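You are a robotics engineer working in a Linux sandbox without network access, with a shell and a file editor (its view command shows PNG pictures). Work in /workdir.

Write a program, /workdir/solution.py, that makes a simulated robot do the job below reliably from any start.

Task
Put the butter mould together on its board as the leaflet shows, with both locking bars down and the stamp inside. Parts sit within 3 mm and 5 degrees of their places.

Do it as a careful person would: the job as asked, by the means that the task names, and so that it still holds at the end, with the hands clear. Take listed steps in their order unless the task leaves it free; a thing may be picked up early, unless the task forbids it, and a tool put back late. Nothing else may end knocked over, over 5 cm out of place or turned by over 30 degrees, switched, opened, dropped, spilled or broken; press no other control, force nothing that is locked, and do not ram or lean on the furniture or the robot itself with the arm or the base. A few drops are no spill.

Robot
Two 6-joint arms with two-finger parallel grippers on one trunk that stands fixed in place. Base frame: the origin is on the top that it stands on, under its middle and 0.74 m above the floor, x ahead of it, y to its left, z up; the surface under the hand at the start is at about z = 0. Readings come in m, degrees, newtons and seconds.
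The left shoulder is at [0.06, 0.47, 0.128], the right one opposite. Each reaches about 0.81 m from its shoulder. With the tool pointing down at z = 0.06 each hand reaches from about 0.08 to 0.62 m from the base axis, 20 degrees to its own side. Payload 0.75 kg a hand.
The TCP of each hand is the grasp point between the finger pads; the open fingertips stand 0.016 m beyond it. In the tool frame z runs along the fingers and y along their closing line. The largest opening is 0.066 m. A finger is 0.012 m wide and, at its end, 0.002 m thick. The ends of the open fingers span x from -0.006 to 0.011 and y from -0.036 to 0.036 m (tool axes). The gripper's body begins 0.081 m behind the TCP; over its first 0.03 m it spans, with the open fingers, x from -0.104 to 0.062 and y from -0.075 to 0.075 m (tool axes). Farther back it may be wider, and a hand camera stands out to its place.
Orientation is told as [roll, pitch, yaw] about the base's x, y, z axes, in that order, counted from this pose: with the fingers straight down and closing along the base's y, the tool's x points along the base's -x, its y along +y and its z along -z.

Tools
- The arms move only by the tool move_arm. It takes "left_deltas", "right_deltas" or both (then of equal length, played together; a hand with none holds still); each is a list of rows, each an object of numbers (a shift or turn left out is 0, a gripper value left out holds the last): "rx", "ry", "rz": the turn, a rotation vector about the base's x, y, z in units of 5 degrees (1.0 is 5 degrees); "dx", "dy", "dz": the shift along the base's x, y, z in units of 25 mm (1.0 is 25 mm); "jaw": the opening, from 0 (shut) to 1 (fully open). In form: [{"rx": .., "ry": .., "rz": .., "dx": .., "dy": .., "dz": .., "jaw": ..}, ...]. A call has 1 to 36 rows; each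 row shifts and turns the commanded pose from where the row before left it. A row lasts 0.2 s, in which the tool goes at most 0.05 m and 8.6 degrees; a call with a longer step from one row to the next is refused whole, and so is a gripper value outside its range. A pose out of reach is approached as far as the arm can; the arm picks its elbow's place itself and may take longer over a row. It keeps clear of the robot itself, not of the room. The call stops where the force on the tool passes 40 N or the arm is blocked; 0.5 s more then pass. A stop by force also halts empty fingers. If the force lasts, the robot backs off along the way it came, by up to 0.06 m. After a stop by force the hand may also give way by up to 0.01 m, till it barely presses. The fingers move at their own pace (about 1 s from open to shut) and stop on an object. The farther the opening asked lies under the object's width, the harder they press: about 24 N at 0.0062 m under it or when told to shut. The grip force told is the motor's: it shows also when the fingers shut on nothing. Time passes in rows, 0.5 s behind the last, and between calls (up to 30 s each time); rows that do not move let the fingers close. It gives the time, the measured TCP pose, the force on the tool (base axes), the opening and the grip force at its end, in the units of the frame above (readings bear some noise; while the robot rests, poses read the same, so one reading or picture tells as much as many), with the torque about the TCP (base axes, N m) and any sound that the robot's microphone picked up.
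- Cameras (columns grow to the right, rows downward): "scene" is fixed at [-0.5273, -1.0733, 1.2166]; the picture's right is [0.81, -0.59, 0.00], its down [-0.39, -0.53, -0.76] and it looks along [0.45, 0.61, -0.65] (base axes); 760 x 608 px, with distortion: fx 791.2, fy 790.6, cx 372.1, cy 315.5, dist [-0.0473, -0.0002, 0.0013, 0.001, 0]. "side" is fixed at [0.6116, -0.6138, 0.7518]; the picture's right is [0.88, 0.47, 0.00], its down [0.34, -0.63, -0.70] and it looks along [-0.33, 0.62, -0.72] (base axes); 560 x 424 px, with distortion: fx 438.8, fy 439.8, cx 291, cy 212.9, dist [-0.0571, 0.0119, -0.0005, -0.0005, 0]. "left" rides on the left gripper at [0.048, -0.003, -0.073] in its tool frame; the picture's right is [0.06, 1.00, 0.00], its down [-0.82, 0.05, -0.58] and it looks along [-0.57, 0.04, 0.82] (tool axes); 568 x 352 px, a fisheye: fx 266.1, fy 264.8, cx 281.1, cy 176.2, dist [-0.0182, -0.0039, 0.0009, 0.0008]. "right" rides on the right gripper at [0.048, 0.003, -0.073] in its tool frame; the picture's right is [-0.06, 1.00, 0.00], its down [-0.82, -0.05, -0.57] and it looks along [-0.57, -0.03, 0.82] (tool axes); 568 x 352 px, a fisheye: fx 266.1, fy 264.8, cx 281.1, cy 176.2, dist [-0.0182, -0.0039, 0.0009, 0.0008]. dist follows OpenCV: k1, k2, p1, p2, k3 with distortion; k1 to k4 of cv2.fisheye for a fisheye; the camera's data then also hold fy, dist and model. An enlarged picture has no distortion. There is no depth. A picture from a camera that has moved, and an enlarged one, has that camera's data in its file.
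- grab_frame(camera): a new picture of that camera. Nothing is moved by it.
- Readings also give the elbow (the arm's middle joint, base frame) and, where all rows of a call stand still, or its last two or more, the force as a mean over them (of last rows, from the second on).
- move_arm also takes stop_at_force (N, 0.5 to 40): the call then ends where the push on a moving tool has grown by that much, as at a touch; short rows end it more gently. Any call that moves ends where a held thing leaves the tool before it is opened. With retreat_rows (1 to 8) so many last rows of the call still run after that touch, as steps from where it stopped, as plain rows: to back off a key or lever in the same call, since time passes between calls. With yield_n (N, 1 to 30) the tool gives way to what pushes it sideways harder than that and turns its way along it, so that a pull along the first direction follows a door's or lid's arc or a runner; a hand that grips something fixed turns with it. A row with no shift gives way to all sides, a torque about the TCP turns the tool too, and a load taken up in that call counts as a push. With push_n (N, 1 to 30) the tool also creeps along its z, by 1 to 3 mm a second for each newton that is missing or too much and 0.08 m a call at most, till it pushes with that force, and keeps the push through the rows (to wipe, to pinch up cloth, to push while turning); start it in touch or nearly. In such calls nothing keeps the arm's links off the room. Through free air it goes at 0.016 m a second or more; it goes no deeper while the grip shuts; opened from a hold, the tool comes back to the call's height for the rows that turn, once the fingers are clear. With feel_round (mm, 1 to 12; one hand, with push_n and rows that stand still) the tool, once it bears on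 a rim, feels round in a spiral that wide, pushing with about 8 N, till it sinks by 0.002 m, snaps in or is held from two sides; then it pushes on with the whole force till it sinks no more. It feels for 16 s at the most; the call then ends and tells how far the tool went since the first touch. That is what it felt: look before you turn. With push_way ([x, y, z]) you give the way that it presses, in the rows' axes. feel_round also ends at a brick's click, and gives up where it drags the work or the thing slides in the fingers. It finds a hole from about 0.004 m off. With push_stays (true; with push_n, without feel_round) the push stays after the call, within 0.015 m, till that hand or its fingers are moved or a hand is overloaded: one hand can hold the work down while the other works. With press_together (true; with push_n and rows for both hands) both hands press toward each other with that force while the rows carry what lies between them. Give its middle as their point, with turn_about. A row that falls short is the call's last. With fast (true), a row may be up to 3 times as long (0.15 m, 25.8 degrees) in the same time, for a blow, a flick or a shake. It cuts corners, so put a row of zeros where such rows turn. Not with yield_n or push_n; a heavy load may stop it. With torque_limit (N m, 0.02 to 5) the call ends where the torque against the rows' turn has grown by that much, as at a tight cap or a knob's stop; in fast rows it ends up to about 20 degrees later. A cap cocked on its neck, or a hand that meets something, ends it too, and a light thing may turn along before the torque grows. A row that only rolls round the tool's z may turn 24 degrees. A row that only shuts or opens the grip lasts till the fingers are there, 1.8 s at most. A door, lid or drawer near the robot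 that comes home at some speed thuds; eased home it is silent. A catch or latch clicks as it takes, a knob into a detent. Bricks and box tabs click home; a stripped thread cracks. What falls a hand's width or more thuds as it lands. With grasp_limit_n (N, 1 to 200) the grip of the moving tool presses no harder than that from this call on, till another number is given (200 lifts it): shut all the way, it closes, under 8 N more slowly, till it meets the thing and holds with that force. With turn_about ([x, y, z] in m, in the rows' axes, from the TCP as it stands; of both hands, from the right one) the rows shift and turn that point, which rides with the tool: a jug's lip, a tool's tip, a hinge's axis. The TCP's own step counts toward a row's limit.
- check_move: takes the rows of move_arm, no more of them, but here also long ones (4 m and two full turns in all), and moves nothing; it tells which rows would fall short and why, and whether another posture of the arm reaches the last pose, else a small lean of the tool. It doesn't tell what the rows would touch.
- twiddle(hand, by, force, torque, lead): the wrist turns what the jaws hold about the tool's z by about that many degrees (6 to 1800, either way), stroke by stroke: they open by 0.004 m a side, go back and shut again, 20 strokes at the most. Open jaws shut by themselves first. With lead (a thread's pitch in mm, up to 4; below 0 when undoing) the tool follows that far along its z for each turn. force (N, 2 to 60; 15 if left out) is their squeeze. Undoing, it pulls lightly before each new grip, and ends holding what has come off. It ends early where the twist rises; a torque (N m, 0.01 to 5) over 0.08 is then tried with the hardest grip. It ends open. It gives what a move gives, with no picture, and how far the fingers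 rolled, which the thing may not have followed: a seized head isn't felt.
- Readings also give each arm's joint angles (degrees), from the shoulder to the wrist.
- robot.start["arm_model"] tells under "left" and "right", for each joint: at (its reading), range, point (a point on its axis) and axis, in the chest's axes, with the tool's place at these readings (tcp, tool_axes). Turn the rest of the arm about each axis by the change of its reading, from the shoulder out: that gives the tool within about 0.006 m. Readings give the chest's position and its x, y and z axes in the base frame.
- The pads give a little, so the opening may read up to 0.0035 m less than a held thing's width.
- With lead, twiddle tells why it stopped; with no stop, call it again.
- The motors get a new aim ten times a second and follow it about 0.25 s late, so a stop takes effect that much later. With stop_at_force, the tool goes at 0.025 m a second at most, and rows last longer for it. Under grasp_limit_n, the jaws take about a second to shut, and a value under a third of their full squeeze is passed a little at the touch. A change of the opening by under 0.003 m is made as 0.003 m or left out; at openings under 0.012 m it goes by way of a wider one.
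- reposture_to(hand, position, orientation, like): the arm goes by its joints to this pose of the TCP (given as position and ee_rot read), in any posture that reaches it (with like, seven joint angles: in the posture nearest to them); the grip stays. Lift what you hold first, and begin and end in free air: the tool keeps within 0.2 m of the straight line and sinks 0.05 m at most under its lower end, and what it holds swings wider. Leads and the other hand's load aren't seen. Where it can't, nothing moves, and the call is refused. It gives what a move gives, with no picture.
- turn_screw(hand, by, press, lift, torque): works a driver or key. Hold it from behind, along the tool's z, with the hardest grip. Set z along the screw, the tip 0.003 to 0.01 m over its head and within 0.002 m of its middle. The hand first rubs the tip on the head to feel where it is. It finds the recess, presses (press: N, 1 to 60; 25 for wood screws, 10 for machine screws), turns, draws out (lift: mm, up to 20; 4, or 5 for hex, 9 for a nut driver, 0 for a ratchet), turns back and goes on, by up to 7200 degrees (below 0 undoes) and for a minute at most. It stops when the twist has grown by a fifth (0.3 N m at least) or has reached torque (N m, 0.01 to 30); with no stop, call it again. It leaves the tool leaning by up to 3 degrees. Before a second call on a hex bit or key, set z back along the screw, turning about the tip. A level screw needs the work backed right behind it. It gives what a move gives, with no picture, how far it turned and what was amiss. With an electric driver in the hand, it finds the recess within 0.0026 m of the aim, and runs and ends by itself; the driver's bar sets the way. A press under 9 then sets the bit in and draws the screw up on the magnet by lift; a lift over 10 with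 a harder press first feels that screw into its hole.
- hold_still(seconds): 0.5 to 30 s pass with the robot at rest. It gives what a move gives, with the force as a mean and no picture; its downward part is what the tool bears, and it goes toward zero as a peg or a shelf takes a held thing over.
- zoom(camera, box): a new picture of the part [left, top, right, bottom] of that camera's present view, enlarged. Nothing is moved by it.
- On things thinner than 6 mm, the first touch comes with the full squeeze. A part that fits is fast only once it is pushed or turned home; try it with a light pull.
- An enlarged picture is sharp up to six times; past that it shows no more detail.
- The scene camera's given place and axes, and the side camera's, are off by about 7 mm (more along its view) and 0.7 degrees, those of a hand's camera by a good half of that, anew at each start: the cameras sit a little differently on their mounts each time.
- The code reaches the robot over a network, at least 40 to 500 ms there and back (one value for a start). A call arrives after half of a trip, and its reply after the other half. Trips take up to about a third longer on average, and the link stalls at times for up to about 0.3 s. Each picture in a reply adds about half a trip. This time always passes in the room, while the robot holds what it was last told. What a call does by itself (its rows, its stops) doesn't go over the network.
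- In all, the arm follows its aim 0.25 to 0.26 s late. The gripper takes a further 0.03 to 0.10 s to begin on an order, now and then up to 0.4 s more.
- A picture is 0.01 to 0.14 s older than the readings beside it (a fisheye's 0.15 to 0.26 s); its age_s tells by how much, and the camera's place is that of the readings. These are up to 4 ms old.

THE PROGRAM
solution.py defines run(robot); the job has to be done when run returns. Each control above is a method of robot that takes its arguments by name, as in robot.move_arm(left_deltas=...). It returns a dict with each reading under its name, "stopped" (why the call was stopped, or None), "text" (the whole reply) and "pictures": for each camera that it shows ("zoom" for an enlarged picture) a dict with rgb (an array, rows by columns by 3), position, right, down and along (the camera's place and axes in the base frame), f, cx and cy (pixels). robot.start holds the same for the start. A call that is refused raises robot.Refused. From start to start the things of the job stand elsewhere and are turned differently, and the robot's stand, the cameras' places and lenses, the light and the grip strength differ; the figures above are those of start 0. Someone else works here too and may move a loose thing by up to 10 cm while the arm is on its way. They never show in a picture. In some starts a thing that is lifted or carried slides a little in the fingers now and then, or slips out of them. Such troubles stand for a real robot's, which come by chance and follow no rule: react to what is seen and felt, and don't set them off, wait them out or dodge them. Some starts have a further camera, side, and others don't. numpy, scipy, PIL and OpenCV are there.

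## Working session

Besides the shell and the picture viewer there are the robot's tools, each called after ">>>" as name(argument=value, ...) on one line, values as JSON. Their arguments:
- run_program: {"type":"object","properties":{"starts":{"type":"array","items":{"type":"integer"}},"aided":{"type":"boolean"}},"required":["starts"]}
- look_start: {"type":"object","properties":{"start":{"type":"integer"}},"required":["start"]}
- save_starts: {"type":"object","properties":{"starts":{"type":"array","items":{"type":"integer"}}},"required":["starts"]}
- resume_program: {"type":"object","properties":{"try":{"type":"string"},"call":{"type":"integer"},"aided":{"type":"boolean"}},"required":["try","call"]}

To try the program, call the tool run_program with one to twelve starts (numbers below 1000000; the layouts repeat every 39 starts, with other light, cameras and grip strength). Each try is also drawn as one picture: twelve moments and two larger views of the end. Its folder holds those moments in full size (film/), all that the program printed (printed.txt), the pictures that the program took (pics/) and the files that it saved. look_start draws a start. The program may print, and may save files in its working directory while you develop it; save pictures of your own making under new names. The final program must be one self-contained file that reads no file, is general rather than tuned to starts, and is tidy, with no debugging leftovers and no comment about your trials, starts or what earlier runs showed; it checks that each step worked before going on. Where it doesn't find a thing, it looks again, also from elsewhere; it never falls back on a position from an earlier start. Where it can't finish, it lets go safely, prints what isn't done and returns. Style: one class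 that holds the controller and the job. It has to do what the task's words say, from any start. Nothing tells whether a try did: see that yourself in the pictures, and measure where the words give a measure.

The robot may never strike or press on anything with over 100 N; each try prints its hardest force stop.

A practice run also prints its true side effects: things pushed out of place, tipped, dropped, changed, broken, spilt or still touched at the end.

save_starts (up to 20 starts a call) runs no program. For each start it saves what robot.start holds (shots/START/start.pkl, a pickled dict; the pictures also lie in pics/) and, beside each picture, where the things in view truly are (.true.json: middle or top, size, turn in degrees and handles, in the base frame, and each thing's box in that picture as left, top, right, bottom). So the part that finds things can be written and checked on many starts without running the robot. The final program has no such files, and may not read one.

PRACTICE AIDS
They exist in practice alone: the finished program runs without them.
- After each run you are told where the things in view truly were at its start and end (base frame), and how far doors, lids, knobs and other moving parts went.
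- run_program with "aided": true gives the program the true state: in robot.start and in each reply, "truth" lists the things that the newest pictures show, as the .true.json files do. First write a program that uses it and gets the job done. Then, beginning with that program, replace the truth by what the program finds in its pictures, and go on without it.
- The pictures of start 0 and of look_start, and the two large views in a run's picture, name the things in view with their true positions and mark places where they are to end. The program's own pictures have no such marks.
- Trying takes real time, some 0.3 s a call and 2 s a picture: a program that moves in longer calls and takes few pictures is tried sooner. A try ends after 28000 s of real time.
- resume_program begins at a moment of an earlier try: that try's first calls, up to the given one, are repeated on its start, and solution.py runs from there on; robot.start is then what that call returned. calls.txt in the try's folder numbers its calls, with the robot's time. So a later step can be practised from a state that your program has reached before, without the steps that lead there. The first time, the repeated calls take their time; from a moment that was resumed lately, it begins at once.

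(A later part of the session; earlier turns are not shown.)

```bash
cd /workdir && ls && wc -l src/*.py && cat src/a_head.py src/b_init.py src/c_vision.py
```

```text
a.txt
b.txt
build.py
dbg.py
e1.py
e2.py
e3.py
e4.py
ed.py
fit31.pkl
harness.py
lay.py
lay0.png
lay1.png
lib.py
m.png
m0.png
m1.png
m2.png
mc.py
mc1.pkl
mc1.txt
mc2.pkl
mc2.txt
mc3.py
meas.py
mont.py
old
p1.py
pics
pr.pkl
pr1.py
pr2.py
pr3.py
pr4.py
pr5.py
pr6.py
pr7.py
rp.py
rp2.py
runs
sag.py
shots
solution.py
src
src_013
src_022
src_029
st.sh
start0
stat1.py
sv.py
t1.py
t10.py
t11.py
t12.py
t13.py
t14.py
t15.py
t2.py
t3.py
t4.py
t5.py
t6.py
t7.py
t8.py
t9.py
tl.py
tl2.py
vis.py
vs.py
   191 src/a_head.py
    34 src/b_init.py
   255 src/c_vision.py
   258 src/d_motion.py
   116 src/dev.py
    46 src/dev_exp1.py
    18 src/dev_exp10.py
    15 src/dev_exp11.py
    66 src/dev_exp2.py
    13 src/dev_exp3.py
    20 src/dev_exp4.py
    23 src/dev_exp5.py
    51 src/dev_exp6.py
    17 src/dev_exp7.py
    20 src/dev_exp8.py
    23 src/dev_exp9.py
    86 src/e_look.py
   204 src/f_survey.py
   146 src/g_job.py
   252 src/h_act.py
  1854 total
"""Puts the butter mould together: sides, ends, locking bars and stamp, in the leaflet's order.

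The parts are found and followed by fitting their edges to the pictures. The same fit tells where
each hand truly is, so the arms' readings only have to bridge the short way between two looks.
A pose is a 4 x 4 matrix. A part's origin is the middle of its bottom, x its length, y its thickness.
"""
import itertools
import re
from types import SimpleNamespace

import cv2
import numpy as np
from scipy.spatial.transform import Rotation

MM = 0.001
DEG = np.pi / 180
DOWN = np.diag([-1.0, 1.0, -1.0, 1.0])

# Size (length, thickness, height) and cut-outs (x, y and z ranges) of the parts, in mm.
SHAPES = {
    "board": ((250, 130, 22), [((-105.6, 105.6), (s * 29.4, s * 46.6), (14, 22)) for s in (-1, 1)]),
    "side": ((210, 16, 60), [cut for s in (-1, 1) for cut in (
        ((s * 49.4, s * 62.6), (3, 8), (0, 60)), ((s * 74.4, s * 91.6), (-8, 8), (52, 60)))]),
    "end": ((69, 12, 52), []),
    "bar": ((128, 16, 28), [((s * 29.4, s * 46.6), (-8, 8), (0, 10)) for s in (-1, 1)]),
    "stamp": ((97, 58, 14), []),
}
STAMP_HANDLE = [(13, 14, 20), (9, 20, 62), (16, 62, 84)]  # radius, from and to, in mm
BEVEL, KNOB_BEVEL = 0.8 * MM, 6 * MM
# Places on the board, in the leaflet's order: x, y, z in mm and the turn in degrees.
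PLACES = {
    "side": [(0, -38, 14, 0), (0, 38, 14, 180)],
    "end": [(-56, 0, 22, 90), (56, 0, 22, 90)],
    "bar": [(-83, 0, 56, 90), (83, 0, 56, 90)],
    "stamp": [(0, 0, 22, 0)],
}
# Height of the grip on the part and its width there, in mm.
GRIP_HEIGHT = {"side": 41, "end": 38, "bar": 25, "stamp": 73}
GRIP_WIDTH = {"side": 16, "end": 12, "bar": 16, "stamp": 32}
# The way into a place: height and shift toward the leading end in mm, and tilt in degrees. One end
# enters first with room to spare and is then brought up to its wall, which lines up the other end.
ENTRIES = {
    "side": [(14, -1.8, 2.2), (9.5, -1.8, 2.2), (7, 1.0, 2.2), (4, 1.0, 1.8), (0, 0, 0)],
    "end": [(58.5, -1.4, 7), (53.5, -1.4, 7), (50, 1.3, 7), (45, 1.3, 7), (36, 0, 0), (0, 0, 0)],
    "bar": [(17, 1.0, 6), (15, 1.0, 6), (12, -1.0, 6), (9.5, 0.8, 5), (7.5, 0.8, 5), (4.5, -0.8, 4), (0, 0, 0)],
    "stamp": [(58, -1.2, 7), (53, -1.2, 7), (50.5, 1.0, 7), (45, 1.0, 6), (36, 0, 0), (0, 0, 0)],
}
# Rolls about its length, in degrees, at which a fallen part lies on the table or leans on something.
FALLEN = {"side": 90, "end": 90, "bar": 90, "stamp": 101.5}
LEANING = (25, 50, 70)
JAMMED = 11.5 * DEG  # the lean at which a side wedges in its slot
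# Sideways shifts, in mm, by which a part that rests on a rim feels for the opening.
SEARCH = (0, 0, 0, 0.9, 0.9, -0.9, -0.9, 1.7, 1.7, -1.7, -1.7)

SETBACKS = 25  # so often the robot looks again and goes on, before it gives up

TABLE_COLOUR = (0.8, 1.0, 0.795)  # red, green and blue under white light
LEAFLET_LEAN = 30 * DEG
LEAFLET_FOOT = (420 * MM, 193 * MM)
# The map of the table on which things are searched for.
CELL = 4 * MM
MAP_X, MAP_Y = np.arange(-0.5, 0.85, CELL), np.arange(-0.7, 0.7, CELL)

FULL_OPENING = 66 * MM
FINGERTIP = 16 * MM  # how far the fingers reach beyond the TCP
TRAVEL_HEIGHT = 115 * MM
APPROACH = 25 * MM  # how far behind the close look at a part the hand takes its first one
UPPER_ARM, FOREARM, HAND = 0.306, 0.300, 0.200
BASE_RADIUS, BASE_HEIGHT = 0.132, 0.073  # the room round an arm's foot that the robot keeps the fingers out of
# How far, either way, a joint's command can move before friction lets the joint follow.
PLAY = np.array([0.18, 0.5, 0.25, 0.1, 0.05, 0.35]) * DEG
STIFFNESS = 1.4 / MM  # N for each m by which the command lies beyond a touch
# Boxes (low and high corner, in mm) round the hand's body, in the tool frame.
HAND_BOXES = [((-30, -75, -111), (30, 75, -78)), ((-125, -25, -150), (-30, 25, -85)), ((30, -25, -105), (72, 25, -60)),
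              ((-14, -45, -78), (20, 45, -38)), ((-30, -35, -230), (30, 35, -111))]
FINGER_POINTS = np.array([(x, s * y, z) for x in (-6, 8) for s in (-1, 1) for y, z in ((15, 16), (28, -12))]) * MM
# Outline of a finger: x, the distance outward from its pad, and z, in mm.
FINGER_OUTLINE = [(10.8, 16.6, -15), (6, 1.1, 16), (6, 0, 16), (-4, 0, 16), (-9.5, 0, -35)]
# Parts of a hand camera's picture to enlarge, as shares of its width and height.
WIDE, NEAR = (0, 0, 1, 1), (0.176, 0, 0.824, 0.5)
# How far, in pixels, the rounds of a fit look for an edge.
WIDE_SPANS = (14, 10, 7, 5, 3, 2)


class Record(SimpleNamespace):
    """Named fields; two records are the same only if they are one object."""
    __eq__, __ne__, __hash__ = object.__eq__, object.__ne__, object.__hash__


def pose(xyz=(0, 0, 0), turn=(0, 0, 0)):
    T = np.eye(4)
    T[:3, :3] = Rotation.from_rotvec(turn).as_matrix()
    T[:3, 3] = xyz
    return T


def upright(x, y, z, yaw):
    return pose((x, y, z), (0, 0, yaw))


def yaw_of(T):
    return np.arctan2(T[1, 0], T[0, 0])


def inv(T):
    out = np.eye(4)
    out[:3, :3] = T[:3, :3].T
    out[:3, 3] = -T[:3, :3].T @ T[:3, 3]
    return out


def carry(T, points):
    return points @ T[:3, :3].T + T[:3, 3]


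def gap(A, B):
    """Shift and turn from pose A to pose B, in the axes of A."""
    D = inv(A) @ B
    return np.r_[D[:3, 3], Rotation.from_matrix(D[:3, :3]).as_rotvec()]


def twist(A, B):
    """Shift and turn from pose A to pose B, in the base's axes."""
    return np.r_[B[:3, 3] - A[:3, 3], Rotation.from_matrix(B[:3, :3] @ A[:3, :3].T).as_rotvec()]


def twisted(T, move):
    out = pose(turn=move[3:]) @ T
    out[:3, 3] = T[:3, 3] + move[:3]
    return out


def raised(T, height):
    return pose((0, 0, height)) @ T


def tilt_of(T, axis=2):
    """How far one of the pose's axes is off the vertical, whichever way it points."""
    return np.arccos(min(abs(T[2, axis]), 1))


def off_down(T):
    """How far the pose's z is from pointing straight down."""
    return np.arccos(np.clip(-T[2, 2], -1, 1))


def withdrawn(T, grip, distance):
    """The tool at a distance from its grip on a part: above an upright part, else backward along the fingers."""
    return raised(T @ grip, distance) if T[2, 2] > 0.99 else T @ grip @ pose((0, 0, -distance))


def spread(shift, turn):
    """Six numbers in m and radians from shifts in mm and turns in degrees."""
    return np.r_[np.broadcast_to(shift, 3) * MM, np.broadcast_to(turn, 3) * DEG]


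def unit(v):
    return v / (np.linalg.norm(v, axis=-1, keepdims=True) + 1e-12)


def lattice(*axes):
    return np.stack(np.meshgrid(*axes, indexing="ij"), -1).reshape(-1, len(axes))


def box_points(low, high, step):
    return lattice(*[np.linspace(a, b, int(np.ceil((b - a) / step)) + 1) for a, b in zip(low, high)])


def without(things, others):
    return [thing for thing in things if thing not in others]


def share_of(mask, region):
    return (mask & region).sum() / max(region.sum(), 1)


def sample(image, uv, outside=0.0):
    """The picture's values at the pixels uv, of any shape."""
    flat = uv.reshape(-1, 2).astype(np.float32)
    padded = np.resize(flat, (len(flat) // 1024 + 1, 1024, 2))
    values = cv2.remap(image, padded, None, cv2.INTER_LINEAR, borderValue=outside)
    return values.reshape((-1,) + image.shape[2:])[:len(flat)].reshape(uv.shape[:-1] + image.shape[2:])


def camera_pose(picture):
    u, _, vt = np.linalg.svd(np.array([picture["right"], picture["down"], picture["along"]]).T)
    T = pose(picture["position"])
    T[:3, :3] = u @ vt
    return T


MAST = pose((0.012, 0, 0.05), (0, -16 * DEG, 0))  # the robot's own pole, along z


class MouldBuilder:
    def __init__(self, robot):
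        self.robot = robot
        self.models = {kind: self.build_model(kind) for kind in SHAPES}
        self.hand_points = np.vstack([box_points(low, high, 30) for low, high in HAND_BOXES]) * MM
        self.board = Record(kind="board", T=np.eye(4), seat=None)
        self.lost = [self.board] + [Record(kind=kind, T=None, seat=None) for kind in PLACES for _ in PLACES[kind]]
        self.parts, self.leaflet, self.wall = [], None, None
        self.table = np.ones((len(MAP_X), len(MAP_Y)), np.float32)
        self.random = np.random.default_rng(0)
        self.fixed = [self.new_eye(name) for name in ("scene", "side") if name in robot.start["pictures"]]
        self.arms = [self.new_arm(name) for name in ("left", "right")]
        self.take_readings(robot.start)

    def new_eye(self, name):
        """A camera, with the gains that take out its colour cast."""
        first = self.robot.start["pictures"][name]
        rgb = cv2.GaussianBlur(first["rgb"].astype(np.float32), (0, 0), 1.5)
        r, g, b = cv2.split(rgb)
        table = (g > 50) & (g > 1.03 * r) & (2 * g > 1.15 * (r + b))
        gains = TABLE_COLOUR / np.median(rgb[table] / g[table, None], axis=0) if table.sum() > 500 else np.ones(3)
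        return Record(name=name, T=camera_pose(first), first=first, gains=gains, doubt=spread(8, 0.8))

    def new_arm(self, name):
        start = self.robot.start
        read = self.read_pose(start, name)
        shoulder = np.add(start["chest position"], start["arm_model"][name]["point"][1])
        eye = self.new_eye(name)
        return Record(name=name, shoulder=shoulder, read=read, eye=eye, mount=inv(read) @ eye.T, bias=np.zeros(12),
                      slack=np.zeros(6), last_look=None, mishaps=[], held=None, grip=None, hold=None, taken_from=None)

    # ---- Models and pictures ----

    @staticmethod
    def build_model(kind):
        """A part as solid boxes, and points along its edges with the two faces that meet there."""
        size, cuts = SHAPES[kind]
        low, high = np.array([-size[0] / 2, -size[1] / 2, 0]), np.array([size[0] / 2, size[1] / 2, size[2]])
        cuts = [np.sort(cut, axis=1) for cut in cuts]
        grid = [np.unique([low[a], high[a]] + [v for cut in cuts for v in cut[a]]) for a in range(3)]
        middles = np.stack(np.meshgrid(*[(g[1:] + g[:-1]) / 2 for g in grid], indexing="ij"), -1)
        solid = np.ones(middles.shape[:3], bool)
        for cut in cuts:
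            solid &= ~((middles > cut[:, 0]) & (middles < cut[:, 1])).all(-1)
        boxes = [[[g[i + k] for g, i in zip(grid, cell)] for k in (0, 1)] for cell in np.argwhere(solid)]
        rows, axes = [], np.eye(3)
        for a, b, c in ((0, 1, 2), (1, 2, 0), (2, 0, 1)):
            cells = np.pad(solid, 1).transpose(a, b, c)
            for j, k in itertools.product(range(len(grid[b])), range(len(grid[c]))):
                at = 0
                for around, stretch in itertools.groupby(tuple(q.ravel()) for q in cells[1:-1, j:j + 2, k:k + 2]):
                    start, at = at, at + len(list(stretch))
                    if sum(around) not in (1, 3):
                        continue
                    convex = sum(around) == 1
                    signs = (np.array(divmod(around.index(convex), 2)) * 2 - 1) * (-1 if convex else 1)
                    first, last = grid[a][start] + 1.5, grid[a][at] - 1.5
                    edge = rows[-1][-1] + 1 if rows else 0
                    for t in np.linspace(first, last, max(3, int((last - first) / 3))):
                        point = axes[a] * t + axes[b] * grid[b][j] + axes[c] * grid[c][k]
                        rows.append(np.r_[point * MM, axes[a], axes[b] * signs[0], axes[c] * signs[1], convex, edge])
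        hull, straight = [(low, high)], len(rows)
        if kind == "stamp":
            hull += [((-r, -r, z0), (r, r, z1)) for r, z0, z1 in STAMP_HANDLE]
            boxes += [((-r * a, -r * b, z0), (r * a, r * b, z1)) for r, z0, z1 in STAMP_HANDLE
                      for a, b in ((0.9, 0.4), (0.7, 0.7), (0.4, 0.9))]
            radius, bottom, top = STAMP_HANDLE[-1]
            for (z, up), k in itertools.product(((bottom, -1), (top, 1)), range(36)):
                out, along = upright(0, 0, 0, k * 10 * DEG)[:3, :2].T
                rows.append(np.r_[(out * radius + [0, 0, z]) * MM, along, out, 0, 0, up, 1, rows[-1][-1] + (k % 6 == 0)])
        rows = np.array(rows)
        return Record(
            size=np.array(size) * MM, boxes=np.array(boxes) * MM, hull=np.array(hull) * MM,
            body=np.vstack([box_points(*box, 20) for box in hull]) * MM, point=rows[:, :3], along=rows[:, 3:6],
            face1=rows[:, 6:9], face2=rows[:, 9:12], convex=rows[:, 12] > 0, edge=rows[:, 13].astype(int),
            bevel=np.where(np.arange(len(rows)) < straight, BEVEL, KNOB_BEVEL) * rows[:, 12])

    @staticmethod
    def make_view(picture, eye):
        """Sorts a picture's pixels into wood, table, paper and robot."""
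        rgb = (picture["rgb"] * eye.gains).astype(np.float32)
        r, g, b = cv2.split(cv2.GaussianBlur(rgb, (0, 0), 0.7))
        tones = cv2.merge([(r + g + b) / 3, 1.5 * (r - g)])
        r, g, b = cv2.split(cv2.GaussianBlur(rgb, (0, 0), 1.0))
        red, blue = (r - g) / (r + g + 6), (g - b) / (g + b + 6)
        wood = (red > 0.025) & (red + blue > 0.12)
        table = (red < -0.05) & (blue > 0.02)
        dark = (~wood & ~table & (g < 100) | (g < 40) & (np.abs(red) < 0.08)).astype(np.uint8)
        robot = cv2.dilate(cv2.morphologyEx(dark, cv2.MORPH_OPEN, np.ones((5, 5))), np.ones((7, 7))) > 0
        return Record(eye=eye, f=picture["f"], centre=np.array([picture["cx"], picture["cy"]]), rgb=rgb,
                               size=np.array(rgb.shape[1::-1]), tones=tones, wood=wood, table=table, robot=robot,
                               paper=~wood & ~table & (g > 100))

    def snap(self, eye, shares):
        """An enlarged picture of a part of the camera's view, given in shares of its width and height."""
        box = np.clip(shares, 0, 1) * np.tile(eye.first["rgb"].shape[1::-1], 2)
        reply = self.robot.zoom(camera=eye.name, box=[int(round(v)) for v in box])
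        return self.make_view(reply["pictures"]["zoom"], eye)

    def snap_around(self, eye, centre, radius):
        """A fixed camera's picture of a ball round the centre, or None where that is out of its view."""
        first, local = eye.first, carry(inv(eye.T), np.asarray(centre))
        size = np.array(first["rgb"].shape[1::-1])
        middle = (local[:2] / local[2] * first["f"] + [first["cx"], first["cy"]]) / size
        if local[2] < 0.1 or np.abs(middle - 0.5).max() > 0.5:
            return None
        half = np.clip(radius / local[2] * first["f"] / size[0], 1 / 12, 1 / 2)
        middle = np.clip(middle, half, 1 - half)
        return self.snap(eye, np.r_[middle - half, middle + half])

    @staticmethod
    def project(view, points):
        local = carry(inv(view.eye.T), points)
        return local[..., :2] / np.maximum(local[..., 2:], 1e-3) * view.f + view.centre, local

    # ---- Fitting the models to the pictures ----

    def ray_hits(self, origin, points, parts):
        """Where the rays from origin through the points first enter a part; 1 is at the point."""
        first = np.full(len(points), np.inf)
        for part in parts:
            back, boxes = inv(part.T), self.models[part.kind].boxes
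            start = carry(back, origin)
            step = 1 / (carry(back, points) - start + 1e-12)
            a, b = (boxes[:, 0].min(0) - start) * step, (boxes[:, 1].max(0) - start) * step
            near = np.flatnonzero(np.minimum(a, b).max(1) < np.maximum(a, b).min(1))
            if len(near):
                a, b = (boxes[:, 0, None] - start) * step[near], (boxes[:, 1, None] - start) * step[near]
                enter, leave = np.minimum(a, b).max(2), np.maximum(a, b).min(2)
                first[near] = np.minimum(first[near], np.where((enter < leave) & (enter > 0), enter, np.inf).min(0))
        return first

    def visible_edges(self, view, part, parts):
        """The part's edge points that this view shows. Free ones are on its outline, with no part behind."""
        model, R, origin = self.models[part.kind], part.T[:3, :3], view.eye.T[:3, 3]
        point = carry(part.T, model.point)
        uv, local = self.project(view, point)
        sight = unit(origin - point)
        n1, n2 = model.face1 @ R.T, model.face2 @ R.T
        facing = np.sort([(n1 * sight).sum(1), (n2 * sight).sum(1)], axis=0).T
        keep = np.where(model.convex, facing[:, 1], facing[:, 0]) > 0
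        keep = np.flatnonzero(keep & (local[:, 2] > 0.02) & (uv > 6).all(1) & (uv < view.size - 7).all(1))
        keep = keep[~view.robot[uv[keep, 1].astype(int), uv[keep, 0].astype(int)]]
        point, sight, n1, n2, facing, local, convex, bevel = (
            x[keep] for x in (point, sight, n1, n2, facing, local, model.convex, model.bevel))
        reach = np.linalg.norm(local, axis=1)
        across = np.cross(model.along[keep] @ R.T, sight)
        seen = np.linalg.norm(across, axis=1) > 0.25
        across = unit(across) * np.where(((n1 + n2) * across).sum(1) < 0, -1, 1)[:, None]
        outline = convex & (facing[:, 0] <= 0)
        beside = point + across * (outline * 2.5 * reach / view.f)[:, None]
        hit, hit_beside = np.split(self.ray_hits(origin, np.r_[point + (n1 + n2) * 0.1 * MM, beside], parts), 2)
        seen &= (hit > 1 - 0.3 * MM / reach) & (hit_beside > 1 - 1.5 * MM / reach) & (outline | (bevel <= BEVEL))
        point += bevel[:, None] * (np.where(outline[:, None], across, unit(n1 + n2)) - n1 - n2)
        return Record(
            view=view, part=part, point=carry(inv(part.T), point[seen]), edge=model.edge[keep][seen],
            normal=unit((across @ view.eye.T[:3, :3])[seen, :2]), scale=view.f / local[seen, 2],
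            outline=outline[seen], free=(outline & np.isinf(hit_beside))[seen])

    def match_edges(self, e, span):
        """Looks across each edge point, as far as span pixels, for the step in brightness or from wood to table."""
        e.uv = self.project(e.view, carry(e.part.T, e.point))[0]
        steps = np.arange(-np.ceil(span) - 2, np.ceil(span) + 2.01, 0.5)
        line = e.uv[:, None] + steps[:, None] * e.normal[:, None]
        tangent = e.normal[:, None, ::-1] * [1, -1]
        profile = sum(cv2.remap(e.view.tones, (line + k * tangent).astype(np.float32), None, cv2.INTER_LINEAR,
                                borderMode=cv2.BORDER_REPLICATE) for k in (-1.5, 0, 1.5)) / 3
        slope = (profile[:, 3:] + profile[:, 2:-1] - profile[:, 1:-2] - profile[:, :-3]) / 2
        by_colour = e.free & (sample(e.view.paper.astype(np.float32), line[:, -1]) < 0.5)
        strength = np.where(by_colour[:, None], np.maximum(-slope[..., 1], 0), np.linalg.norm(slope, axis=2))
        middle, at = strength[:, 1:-1], (steps[4:-1] + steps[1:-4]) / 2
        peak = (middle >= strength[:, :-2]) & (middle > strength[:, 2:]) & (middle > 2)
        best = (peak * np.minimum(middle, 25) * np.exp(-(at / span) ** 2)).argmax(1)
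        rows = np.arange(len(best))
        before, e.strength, after = (strength[rows, best + k] for k in range(3))
        e.miss = at[best] + 0.25 * (before - after) / np.minimum(before - 2 * e.strength + after, -1e-6)
        e.found = peak[rows, best] & (np.abs(e.miss) <= span)
        e.target = e.uv + e.normal * e.miss[:, None]
        return e

    def edges_of(self, views, parts):
        everything = list(parts) + without(self.parts, parts)
        edges = [self.visible_edges(view, part, everything) for view in views for part in parts]
        return [e for e in edges if len(e.point)]

    def adjust(self, views, parts, ties, spans):
        """Moves cameras and parts till the models' edges lie on the pictures' edges.

        Each tie (body, base, expected, doubt) frees a body and holds it near an expected pose, which
        counts from the base, or from the table where that is None. Gives the matched edges.
        """
        bodies = list(dict.fromkeys(tie[0] for tie in ties))
        columns = {body: slice(6 * k, 6 * k + 6) for k, body in enumerate(bodies)}
        for index, span in enumerate(spans):
            if index % 2 == 0:
                edges = self.edges_of(views, parts)
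            for e in edges:
                self.match_edges(e, span)
            for step in range(3):
                terms = [self.edge_term(e, span, span / (2 + 2 * step)) for e in edges]
                terms += [self.tie_term(*tie) for tie in ties]
                H, g = np.eye(6 * len(bodies)) * 1e-6, np.zeros(6 * len(bodies))
                for miss, weight, slopes in terms:
                    slopes = [(columns[body], J) for body, J in slopes if body in columns]
                    for rows, J in slopes:
                        g[rows] += J.T @ (weight * miss)
                        for cols, K in slopes:
                            H[rows, cols] += J.T @ (K * weight[:, None])
                for body, move in zip(bodies, -np.linalg.solve(H, g).reshape(-1, 6)):
                    body.T = body.T @ pose(move[:3], move[3:])
        return [self.match_edges(e, 2.5) for e in self.edges_of(views, parts)]

    def edge_term(self, e, span, width):
        view, part = e.view, e.part
        uv, local = self.project(view, carry(part.T, e.point))
        miss = ((uv - e.target) * e.normal).sum(1)
        slope = np.c_[e.normal, -(e.normal * local[:, :2]).sum(1) / local[:, 2]] * (view.f / local[:, 2:])
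        own = slope @ view.eye.T[:3, :3].T @ part.T[:3, :3]
        sigma = np.hypot(0.3, 0.12 * MM * e.scale) * np.where(e.outline, 1, 2) + 0.1 * max(span - 3, 0)
        weight = (e.found & (e.free | (span <= 4))) * np.minimum(e.strength / 8, 1) / sigma ** 2
        weight /= np.sqrt(np.maximum(np.bincount(e.edge)[e.edge], 3))
        weight /= (1 + (miss / np.maximum(1.5 * sigma, width)) ** 2) ** 2
        return miss, weight, [(view.eye, -np.c_[slope, np.cross(local, slope)]), (part, np.c_[own, np.cross(e.point, own)])]

    @staticmethod
    def tie_term(body, base, expected, doubt):
        home = expected if base is None else base.T @ expected
        slopes = [(body, np.kron(np.eye(2), home[:3, :3].T @ body.T[:3, :3]))]
        if base is not None:
            J = np.kron(np.eye(2), -expected[:3, :3].T)
            J[:3, 3:] = -expected[:3, :3].T @ np.cross(np.eye(3), carry(inv(base.T), body.T[:3, 3])).T
            slopes.append((base, J))
        return gap(home, body.T), doubt ** -2.0, slopes

    @staticmethod
    def support(edges, part, least=12):
        """The share of the part's visible outline that the pictures bear out."""
        edges = [e for e in edges if e.part is part]
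        good = sum((e.outline & e.found & (np.abs(e.miss) < 1 + 0.2 * MM * e.scale)).sum() for e in edges)
        return good / max(sum(e.outline.sum() for e in edges), least)

    def turn_eye(self, view, parts, limit):
        """Turns a camera by up to limit, so that the parts' outlines lie between wood and table."""
        edges = self.edges_of([view], parts)
        if sum(e.free.sum() for e in edges) < 20:
            return
        uv = np.vstack([self.project(view, carry(e.part.T, e.point[e.free]))[0] for e in edges])
        normal = np.vstack([e.normal[e.free] for e in edges])
        step = limit / 7
        margin = max(2.0, step * view.f)
        wood, table = (cv2.GaussianBlur(mask.astype(np.float32), (0, 0), margin / 2)
                       for mask in (view.wood, view.table + 0.6 * view.paper))
        turns = lattice(np.arange(-7, 8), np.arange(-7, 8), np.arange(-6, 7, 2)) * step
        matrices = Rotation.from_rotvec(turns).as_matrix()

        def seen(image, side):
            rays = np.c_[(uv + side * margin * normal - view.centre) / view.f, np.ones(len(uv))] @ matrices
            return sample(image, rays[..., :2] / rays[..., 2:] * view.f + view.centre)

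        score = (seen(wood, -1) * seen(table, 1)).mean(1)
        best = np.argmax(score * (1 - 0.15 * (turns ** 2).sum(1) / limit ** 2))
        if score[best] > 0.2:
            view.eye.T = view.eye.T @ pose(turn=turns[best])

    def find_mount(self, arm):
        """Finds where the camera truly sits on the hand, from the open fingers in its picture."""
        view = self.snap(arm.eye, NEAR)
        corners = np.array(FINGER_OUTLINE) * MM + [0, arm.opening / 2, 0]
        point = np.vstack([np.linspace(a, b, n + 2)[1:-1] for a, b, n in zip(corners, corners[1:], (30, 0, 10, 30))])
        along = np.repeat(np.diff(corners, axis=0), (30, 0, 10, 30), axis=0)
        point, along = np.r_[point, point * [1, -1, 1]], np.r_[along, -along * [1, -1, 1]]
        brightness = np.log(view.rgb.mean(2) + 20)
        shift = np.zeros(3)
        for step, count in ((2.0, 8), (0.7, 4), (0.25, 4), (0.1, 3)):
            margin = 1 + 2 * step
            image = cv2.GaussianBlur(brightness, (0, 0), margin / 2)
            shifts = shift + lattice(*[np.arange(-count, count + 1) * step * MM] * 3)
            local = (point - arm.mount[:3, 3] - shifts[:, None]) @ arm.mount[:3, :3]
            uv = local[..., :2] / local[..., 2:] * view.f + view.centre
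            normal = unit(np.cross(local, along @ arm.mount[:3, :3])[..., :2])
            inside, outside = (sample(image, uv + side * margin * normal, np.nan) for side in (-1, 1))
            contrast = np.nan_to_num(np.tanh(2 * (outside - inside)))
            shift = shifts[contrast.sum(1).argmax()]
        arm.mount = pose(shift) @ arm.mount
        self.update(arm)
```

```bash
cd /workdir && cat src/d_motion.py src/e_look.py
```

```text
    # ---- The arms ----

    @staticmethod
    def read_pose(reply, name):
        T = pose(reply[name + "_position"])
        T[:3, :3] = Rotation.from_euler("xyz", reply[name + "_ee_rot"], degrees=True).as_matrix()
        return T @ DOWN

    def take_readings(self, reply):
        for arm in self.arms:
            arm.read = self.read_pose(reply, arm.name)
            arm.opening = reply[arm.name + "_grip_width"]
            arm.force = np.array(reply[arm.name + "_wrist_force"])
            self.update(arm)

    def update(self, arm):
        """Works out from the reading where the tool, its camera and the held part truly are."""
        arm.tool = twisted(arm.read, self.bias_slopes(arm, arm.read) @ arm.bias)
        arm.eye.T, arm.eye.doubt = arm.tool @ arm.mount, spread(8, 3)
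        if arm.last_look is not None:
            way = twist(arm.last_look, arm.read)
            way = min(np.linalg.norm(way[:3]) + 0.1 * np.linalg.norm(way[3:]), 0.4)
            arm.eye.doubt = spread(0.5 + 10 * way, 0.15 + 2.5 * way)
        if arm.held:
            arm.held.T = arm.tool @ arm.grip

    @staticmethod
    def linkage(arm, T):
        """The arm's posture, elbow up, with the tool at the pose T."""
        wrist = T[:3, 3] - HAND * T[:3, 2]
        out = wrist - arm.shoulder
        span, radial, up = np.linalg.norm(out), unit(out * [1, 1, 0]), np.array([0, 0, 1.0])
        rise = np.arcsin(out[2] / span) + np.arccos(min(1, (UPPER_ARM ** 2 + span ** 2 - FOREARM ** 2) / (2 * UPPER_ARM * span)))
        elbow = arm.shoulder + UPPER_ARM * (np.cos(rise) * radial + np.sin(rise) * up)
        forearm, hinge = unit(wrist - elbow), np.array([-radial[1], radial[0], 0])
        pitch = unit(np.cross(forearm, T[:3, 2]))
        return Record(
            span=span, bend=np.arccos(forearm @ T[:3, 2]), roll=np.arctan2(-pitch @ T[:3, 0], pitch @ T[:3, 1]),
            elbow=elbow, wrist=wrist, axes=np.array([up, hinge, hinge, forearm, pitch, T[:3, 2]]),
            pivots=np.array([arm.shoulder, arm.shoulder, elbow, wrist, wrist, wrist]))

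    def bias_slopes(self, arm, T):
        """How the tool is displaced by errors of the six joints, of its own set, and of the arm's place."""
        link = self.linkage(arm, T)
        slopes = np.zeros((6, 12))
        slopes[:, :6] = np.c_[np.cross(link.axes, T[:3, 3] - link.pivots), link.axes].T
        slopes[3:, 6:9], slopes[:3, 9:] = T[:3, :3], np.eye(3)
        return slopes

    def learn_bias(self, arm, tool):
        """Takes in that the tool was seen at this pose."""
        slopes = self.bias_slopes(arm, arm.read)
        weights = np.r_[[0.5 * DEG] * 3, [1 * DEG] * 3, [0.4 * DEG] * 3, [8 * MM] * 3] ** 2
        miss = twist(arm.read, tool) - slopes @ arm.bias
        arm.bias = arm.bias + weights * (slopes.T @ np.linalg.solve(slopes * weights @ slopes.T, miss))
        arm.last_look = arm.read
        self.update(arm)

    def reading_for(self, arm, tool):
        read = tool
        for _ in range(3):
            read = twisted(tool, -self.bias_slopes(arm, read) @ arm.bias)
        return read

    def joint_moves(self, arm, move):
        return np.linalg.solve(self.bias_slopes(arm, arm.read)[:, :6], move)

    @staticmethod
    def rows_for(moves):
        return [dict(zip(("dx", "dy", "dz", "rx", "ry", "rz"), map(float, move / spread(25, 5)))) for move in moves]

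    def send(self, arm, moves, opening=None, **manner):
        """Plays the moves, one row each, lets the arm come to rest, and keeps track of the joints' play."""
        rows, before = self.rows_for([*moves, *np.zeros((2, 6))]), arm.read
        if opening is not None:
            rows[0]["jaw"] = float(np.clip(opening / FULL_OPENING, 0, 1))
        for at in range(0, len(rows), 36):
            reply = self.robot.move_arm(**{arm.name + "_deltas": rows[at:at + 36]}, **manner)
            self.take_readings(reply)
            if arm.held and arm.opening < arm.hold.width - 5 * MM:
                self.lose(arm)
            if reply["stopped"]:
                raise LookupError(reply["stopped"])
        asked = self.joint_moves(arm, moves[-1])
        moved = asked if len(moves) > 1 else self.joint_moves(arm, twist(before, arm.read))
        arm.slack = np.where(np.abs(moved) > 0.15 * DEG, np.sign(moved) * PLAY, np.clip(arm.slack + asked - moved, -PLAY, PLAY))

    def lose(self, arm):
        part, arm.held = arm.held, None
        self.forget(part)
        raise LookupError(f"the {part.kind} slipped out of the fingers")

    def take_up(self, arm, move):
        """What has to be added to a move to take up the play of the joints that it turns."""
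        joints = self.joint_moves(arm, move)
        share = np.clip(np.abs(joints) / (0.08 * DEG) - 0.3, 0, 1)
        return self.bias_slopes(arm, arm.read)[:, :6] @ (share * (np.sign(joints) * PLAY - arm.slack))

    def nudge(self, arm, move, opening=None):
        self.send(arm, [move + self.take_up(arm, move)], opening)

    def follow(self, arm, tools, opening=None, pace=15 * MM):
        """Leads the tool through the poses, by at most pace in a row."""
        moves, last = [], arm.read
        for tool in tools:
            read = self.reading_for(arm, tool)
            move, last = twist(last, read), read
            count = int(max(np.linalg.norm(move[:3]) / pace, np.linalg.norm(move[3:]) / (8.4 * DEG))) + 1
            moves += [move / count] * count
        self.send(arm, [self.take_up(arm, moves[0])] + moves, opening)

    def set_fingers(self, arm, opening):
        self.send(arm, [np.zeros(6)], opening)

    def settle(self, arm, tool, within, opening=None):
        """Brings the soft arm to a pose nearby, to within the given shifts and turns if it can."""
        if opening or (np.abs(twist(arm.tool, tool)) > within).any():
            self.follow(arm, [tool], opening)
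        for _ in range(4):
            miss = twist(arm.tool, tool)
            if (np.abs(miss) < within).all() or np.abs(miss[:3]).max() > 20 * MM or np.abs(miss[3:]).max() > 5 * DEG:
                break
            self.nudge(arm, miss * np.where(np.abs(miss) < within / 2, 0, 0.8))
        return bool((np.abs(twist(arm.tool, tool)) < 3 * within).all())

    # ---- Keeping clear ----

    def obstacles(self, *except_for):
        """Boxes (way into their frame, low corner, high corner) round all that the arm must not touch."""
        boxes = [(inv(part.T), *box) for part in without(self.parts, except_for) for box in self.models[part.kind].hull]
        boxes += [(inv(upright(0, 0, 0, turn)), np.array([-0.044, -0.044, 0]), np.array([0.044, 0.044, 0.085]))
                  for turn in (0, np.pi / 4)]
        boxes.append((inv(MAST), np.array([-0.03, -0.025, 0]), np.array([0.03, 0.025, 0.7])))
        for other in self.arms:
            boxes.append((pose(-other.shoulder), np.array([-0.065, -0.065, -0.13]), np.array([0.065, 0.065, 0.05])))
            boxes.append((pose(-other.shoulder), np.array([-0.21, -0.1, -0.13]), np.array([0.1, 0.1, -0.09])))
        if self.leaflet is not None:
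            front = self.leaflet @ pose(turn=(0, LEAFLET_LEAN, 0))
            boxes.append((inv(front), np.array([0, -0.215, 0]), np.array([0.06, 0.215, 0.31])))
            boxes.append((inv(self.leaflet), np.array([0.15, -0.215, 0]), np.array([0.2, 0.215, 0.265])))
            boxes.append((inv(self.wall), np.array([0, -1, 0]), np.array([0.3, 1, 1])))
        return boxes

    @staticmethod
    def clearance(poses, boxes, points):
        """For each pose, how near the points that it carries come to a box."""
        poses = np.array(poses)
        points = points @ poses[:, :3, :3].transpose(0, 2, 1) + poses[:, None, :3, 3]
        nearest = np.full(len(poses), np.inf)
        for back, low, high in boxes:
            inside = carry(back, points)
            beyond = np.maximum(low - inside, inside - high)
            distance = np.linalg.norm(np.maximum(beyond, 0), axis=2) + np.minimum(beyond.max(2), 0)
            nearest = np.minimum(nearest, distance.min(1))
        return nearest

    def hand_clearance(self, tools, boxes, load=None):
        """For each pose of the tool, how near the hand comes to the table, or it or its load to a box."""
        points = self.hand_points if load is None else np.r_[self.hand_points, load]
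        return np.minimum(self.clearance(tools, boxes, points), [carry(tool, self.hand_points)[:, 2].min() for tool in tools])

    @staticmethod
    def crowding(clearance):
        return (np.maximum(25 * MM - clearance, 0) / (12 * MM)) ** 2 + 20 * (clearance < 4 * MM)

    def strain(self, arm, tool):
        """How awkward a pose is for the arm, counting the mishaps that it had there; over 100 out of reach."""
        link = self.linkage(arm, twisted(tool, -self.bias_slopes(arm, tool) @ arm.bias))
        roll = max(abs(link.roll), abs(self.to_polar(arm, tool)[3]))
        off_mast = np.hypot(*carry(inv(MAST), np.linspace(link.elbow, link.wrist, 12))[:, :2].T).min()
        x, y, z = (carry(tool, FINGER_POINTS) - arm.shoulder * [1, 1, 0]).T
        off_base = np.maximum(np.hypot(x, y) - BASE_RADIUS, z - BASE_HEIGHT).min()
        lengths = [0.17 - link.span, link.span - 0.596, 0.07 - off_mast, -0.01 - off_base]
        angles = [20 * DEG - link.bend, link.bend - 121 * DEG, roll - 166 * DEG, off_down(tool) - 75 * DEG]
        beyond = max(max(lengths) / (10 * MM), max(angles) / (5 * DEG))
        if beyond > 0:
            return 100 + 20 * beyond
        mishaps = sum((np.abs(twist(tool, other)) < spread((25, 25, 100), 12)).all() for other in arm.mishaps)
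        tight = np.maximum([(link.span - 0.55) / 0.02, (0.11 - off_mast) / 0.015, (0.012 - off_base) / 0.005], 0)
        return tight @ tight + (roll / (160 * DEG)) ** 6 + 8 * mishaps

    @staticmethod
    def to_polar(arm, tool):
        """Bearing and distance from the shoulder, height, the hand's roll, and its lean in two ways."""
        out = tool[:3, 3] - arm.shoulder
        bearing, level = np.arctan2(out[1], out[0]), tool @ DOWN
        lean_x, lean_y, yaw = Rotation.from_matrix(level[:3, :3]).as_euler("xyz")
        return np.array([bearing, np.hypot(*out[:2]), tool[2, 3], (yaw - bearing + np.pi) % (2 * np.pi) - np.pi, lean_x, lean_y])

    @staticmethod
    def from_polar(arm, polar):
        bearing, distance, height, roll, lean_x, lean_y = polar
        outward = np.array([np.cos(bearing), np.sin(bearing), 0])
        tool = pose(arm.shoulder * [1, 1, 0] + outward * distance + [0, 0, height])
        tool[:3, :3] = Rotation.from_euler("xyz", [lean_x, lean_y, bearing + roll]).as_matrix()
        tool = tool @ DOWN
        wrist = tool[:3, 3] - HAND * tool[:3, 2] - arm.shoulder
        tool[:3, 3] -= outward * max(0, np.hypot(*wrist[:2]) - np.sqrt(0.596 ** 2 - wrist[2] ** 2))
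        return tool

    def route(self, arm, goal):
        """A way to the goal over the parts: straight on, or drawn in toward the shoulder, and bent till it is clear."""
        load = carry(arm.grip, self.models[arm.held.kind].body) if arm.held else FINGER_POINTS
        height = TRAVEL_HEIGHT - min((np.r_[load, self.hand_points] @ T[2, :3]).min() for T in (arm.tool, goal))
        start, end, boxes = self.to_polar(arm, arm.tool), self.to_polar(arm, goal), self.obstacles(arm.held)
        step = np.array([4 * DEG, 35 * MM, 30 * MM, 8 * DEG, 6 * DEG, 6 * DEG])

        def way_by(corners):
            corners[:, 2] = np.clip(corners[:, 2], height, 0.36)
            stops = np.vstack([start, corners, end])
            tools = [self.from_polar(arm, polar) for a, b in zip(stops, stops[1:])
                     for polar in np.linspace(a, b, int(np.ceil(np.abs((b - a) / step).max())) + 1)[1:]] or [goal]
            costs = self.crowding(self.hand_clearance(tools, boxes, load) - 8 * MM)
            costs += [self.strain(arm, tool) / 5 for tool in tools]
            clear = all(cost < 1 or tool[2, 3] < height - 5 * MM for cost, tool in zip(costs, tools))
            return Record(corners=corners, tools=tools, cost=costs.sum() + 0.1 * len(tools), clear=clear)

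        def drawn_in(aside, distance, early, late):
            corners = np.array([start, start, end, end])
            corners[:2, 0] += aside * DEG
            corners[1:3, 1] = distance
            corners[1:3, 3:] = start[3:] + np.outer((early, late), end[3:] - start[3:])
            return corners

        def bent(corners):
            corners, (first, last) = corners.copy(), np.sort(self.random.integers(0, 4, 2))
            corners[first:last + 1] += self.random.normal(size=6) * (self.random.random(6) < 0.3) * step * [2, 2, 1.5, 6, 2, 2]
            return corners

        best = way_by(np.linspace(start, end, 4))
        for plan in [*lattice((0, -8, 8), (0.28, 0.36), (0, 1), (1, 0))] + [None] * 120:
            if not best.clear:
                best = min(best, way_by(bent(best.corners) if plan is None else drawn_in(*plan)), key=lambda way: way.cost)
        return best.tools

    def travel(self, arm, goal, opening=None):
        """Goes to the goal by a way in which the robot finds no hindrance."""
        for _ in range(3):
            tools = self.route(arm, goal)
            checked = tools[::-(len(tools) // 36 + 1)][::-1]
            reads = [arm.read] + [self.reading_for(arm, tool) for tool in checked]
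            reply = self.robot.check_move(**{arm.name + "_deltas": self.rows_for(map(twist, reads, reads[1:]))})
            hindrance = re.search(r"\(row (\d+): (?!the arm is stretched)", reply["text"])
            if hindrance:
                arm.mishaps.append(checked[int(hindrance[1]) - 1])
                continue
            self.follow(arm, tools, opening, pace=45 * MM)
            if (np.abs(twist(arm.tool, tools[-1])) < spread((35, 35, 55), 8)).all():
                return
            break
        arm.mishaps.append(goal)
        raise LookupError(f"the {arm.name} arm finds no way")

    def park(self, arm):
        goal = self.from_polar(arm, [np.sign(arm.shoulder[1]) * 5 * DEG, 0.26, 0.24, 0, 0, 0])
        if np.linalg.norm(twist(arm.tool, goal)[:3]) > 0.05:
            self.travel(arm, goal)

    # ---- Looking ----

    def grounded(self, kind, T):
        """The pose, raised or lowered till the part touches the table."""
        return raised(T, -carry(T, self.models[kind].body)[:, 2].min())

    def squared(self, kind, T):
        """The nearest pose in which the part has a face on the table."""
        axis = np.abs(T[2, :3]).argmax()
        turn = unit(np.cross(T[:3, axis] * np.sign(T[2, axis]), [0, 0, 1])) * tilt_of(T, axis)
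        return self.grounded(kind, twisted(T, np.r_[0, 0, 0, turn]))

    def tie(self, part, leeway=1, board=None):
        """What is known of a part's pose before a look: it is held, set in the mould, leans, or rests on the table."""
        for arm in self.arms:
            if arm.held is part:
                slide = gap(np.eye(4), arm.grip @ arm.hold.T)
                expected = pose(slide[:3] * [1, 0, 1], slide[3:] * [0, 1, 0]) @ inv(arm.hold.T)
                pinched = np.abs(arm.hold.T[:3, 1]) > 0.7
                doubt = spread(2, 2) if part.kind == "stamp" else spread(2 - 1.6 * pinched, 0.45 + 1.55 * pinched)
                return part, arm.eye, inv(arm.mount) @ expected, doubt
        if part.seat is not None:
            return part, board or self.board, part.seat, spread((0.6, 0.6, 0.2), (0.6, 0.1, 0.4))
        vertical = np.abs(part.T[2, :3]) > np.cos(3 * DEG)
        if not vertical.any():
            return part, None, self.grounded(part.kind, part.T), spread(2 * leeway, 2 * leeway)
        doubt = spread(np.where(vertical, 0.05, leeway), np.where(vertical, 0.7 * leeway, 0.05))
        return part, None, self.squared(part.kind, part.T), doubt

    def find_in_hand(self, arm, views, edges, enough):
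        """Searches between the fingers for a held part that fits the pictures badly. Gives whether it had slid."""
        part, tool, first = arm.held, arm.eye.T @ inv(arm.mount), arm.grip
        present = best = (max(self.support(edges, part) + 0.05, 0.7), first, part.T)
        free = self.clearance([part.T], self.obstacles(part), self.models[part.kind].body)[0] > 3 * MM
        for turn, x, z in lattice((0, -7, 7, -16, 16), (0, -5, 5, -11, 11), (0, 6, -5, 13, 21)) if free else ():
            if best[0] < enough:
                arm.grip = pose((x * MM, 0, z * MM), (0, turn * DEG, 0)) @ first
                part.T = tool @ arm.grip
                support = self.support(self.adjust(views, [part], [self.tie(part)], WIDE_SPANS), part)
                best = max(best, (support - abs(turn) / 400, inv(tool) @ part.T, part.T), key=lambda fit: fit[0])
        _, arm.grip, part.T = best
        return best is not present

    def find_lean(self, side, views):
        """Tries whether a side that does not fit the pictures has wedged aslant in its slot, or has come free."""
        seat, best = self.own_seat(side), (0.75, side.seat, side.T)
        for way in (0, -1, 1):
            side.seat = seat @ pose((0, 0.7 * MM * way, 1.4 * MM * abs(way)), (JAMMED * way, 0, 0))
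            side.T = self.board.T @ side.seat
            support = self.support(self.adjust(views, [side], [self.tie(side)], WIDE_SPANS[2:]), side, 60)
            best = max(best, (support, side.seat, side.T), key=lambda fit: fit[0])
        _, side.seat, side.T = best

    def look(self, arm, centre, zooms=(NEAR,), fixed=False):
        """Fits the hand's camera, and the parts near the centre, to new pictures. Gives the matched edges."""
        views, held, doubt = [self.snap(arm.eye, shares) for shares in zooms], arm.held, arm.eye.doubt
        parts = [part for part in without(self.parts, [held]) if np.hypot(*(part.T[:2, 3] - centre[:2])) < 0.25 or part is self.board]
        ties = [(arm.eye, None, arm.eye.T, doubt)] + [self.tie(part) for part in parts]
        if doubt[3] > 0.5 * DEG:
            self.turn_eye(views[0], parts, 3 * doubt[3])
        if held:
            held.T = arm.eye.T @ inv(arm.mount) @ arm.grip
            parts, ties = parts + [held], ties + [self.tie(held)]
        edges = self.adjust(views, parts, ties, WIDE_SPANS if doubt[3] > 0.5 * DEG else WIDE_SPANS[2:])
        if held and self.find_in_hand(arm, views, edges, 0.8):
            ties[-1] = self.tie(held)
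            edges = self.adjust(views, parts, ties, WIDE_SPANS[2:])
        placed = sum(e.outline.sum() for e in edges if e.part is not held and self.support(edges, e.part) > 0.5) > 20
        if fixed:
            others = list(filter(None, [self.snap_around(eye, held.T[:3, 3] * [1, 1, 0.5], 0.16) for eye in self.fixed]))
            ties = [(view.eye, None, view.eye.T, view.eye.doubt) for view in others] + ties
            edges = self.adjust(views + others, parts, ties, (8, 5, 4, 3, 2, 2) if placed else (28, 20) + WIDE_SPANS)
            if held and self.find_in_hand(arm, views + others, edges, 0.9):
                ties[-1] = self.tie(held)
                edges = self.adjust(views + others, parts, ties, WIDE_SPANS[2:])
            placed = placed or self.support([e for e in edges if e.view in others], held) > 0.6
        for side in self.seated("side"):
            if side in parts and self.support(edges, side) < 0.6:
                self.find_lean(side, views)
        if held and self.support(edges, held) > 0.5:
            arm.grip = arm.mount @ inv(arm.eye.T) @ held.T
        if placed:
            self.learn_bias(arm, arm.eye.T @ inv(arm.mount))
        self.update(arm)
        return edges
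```

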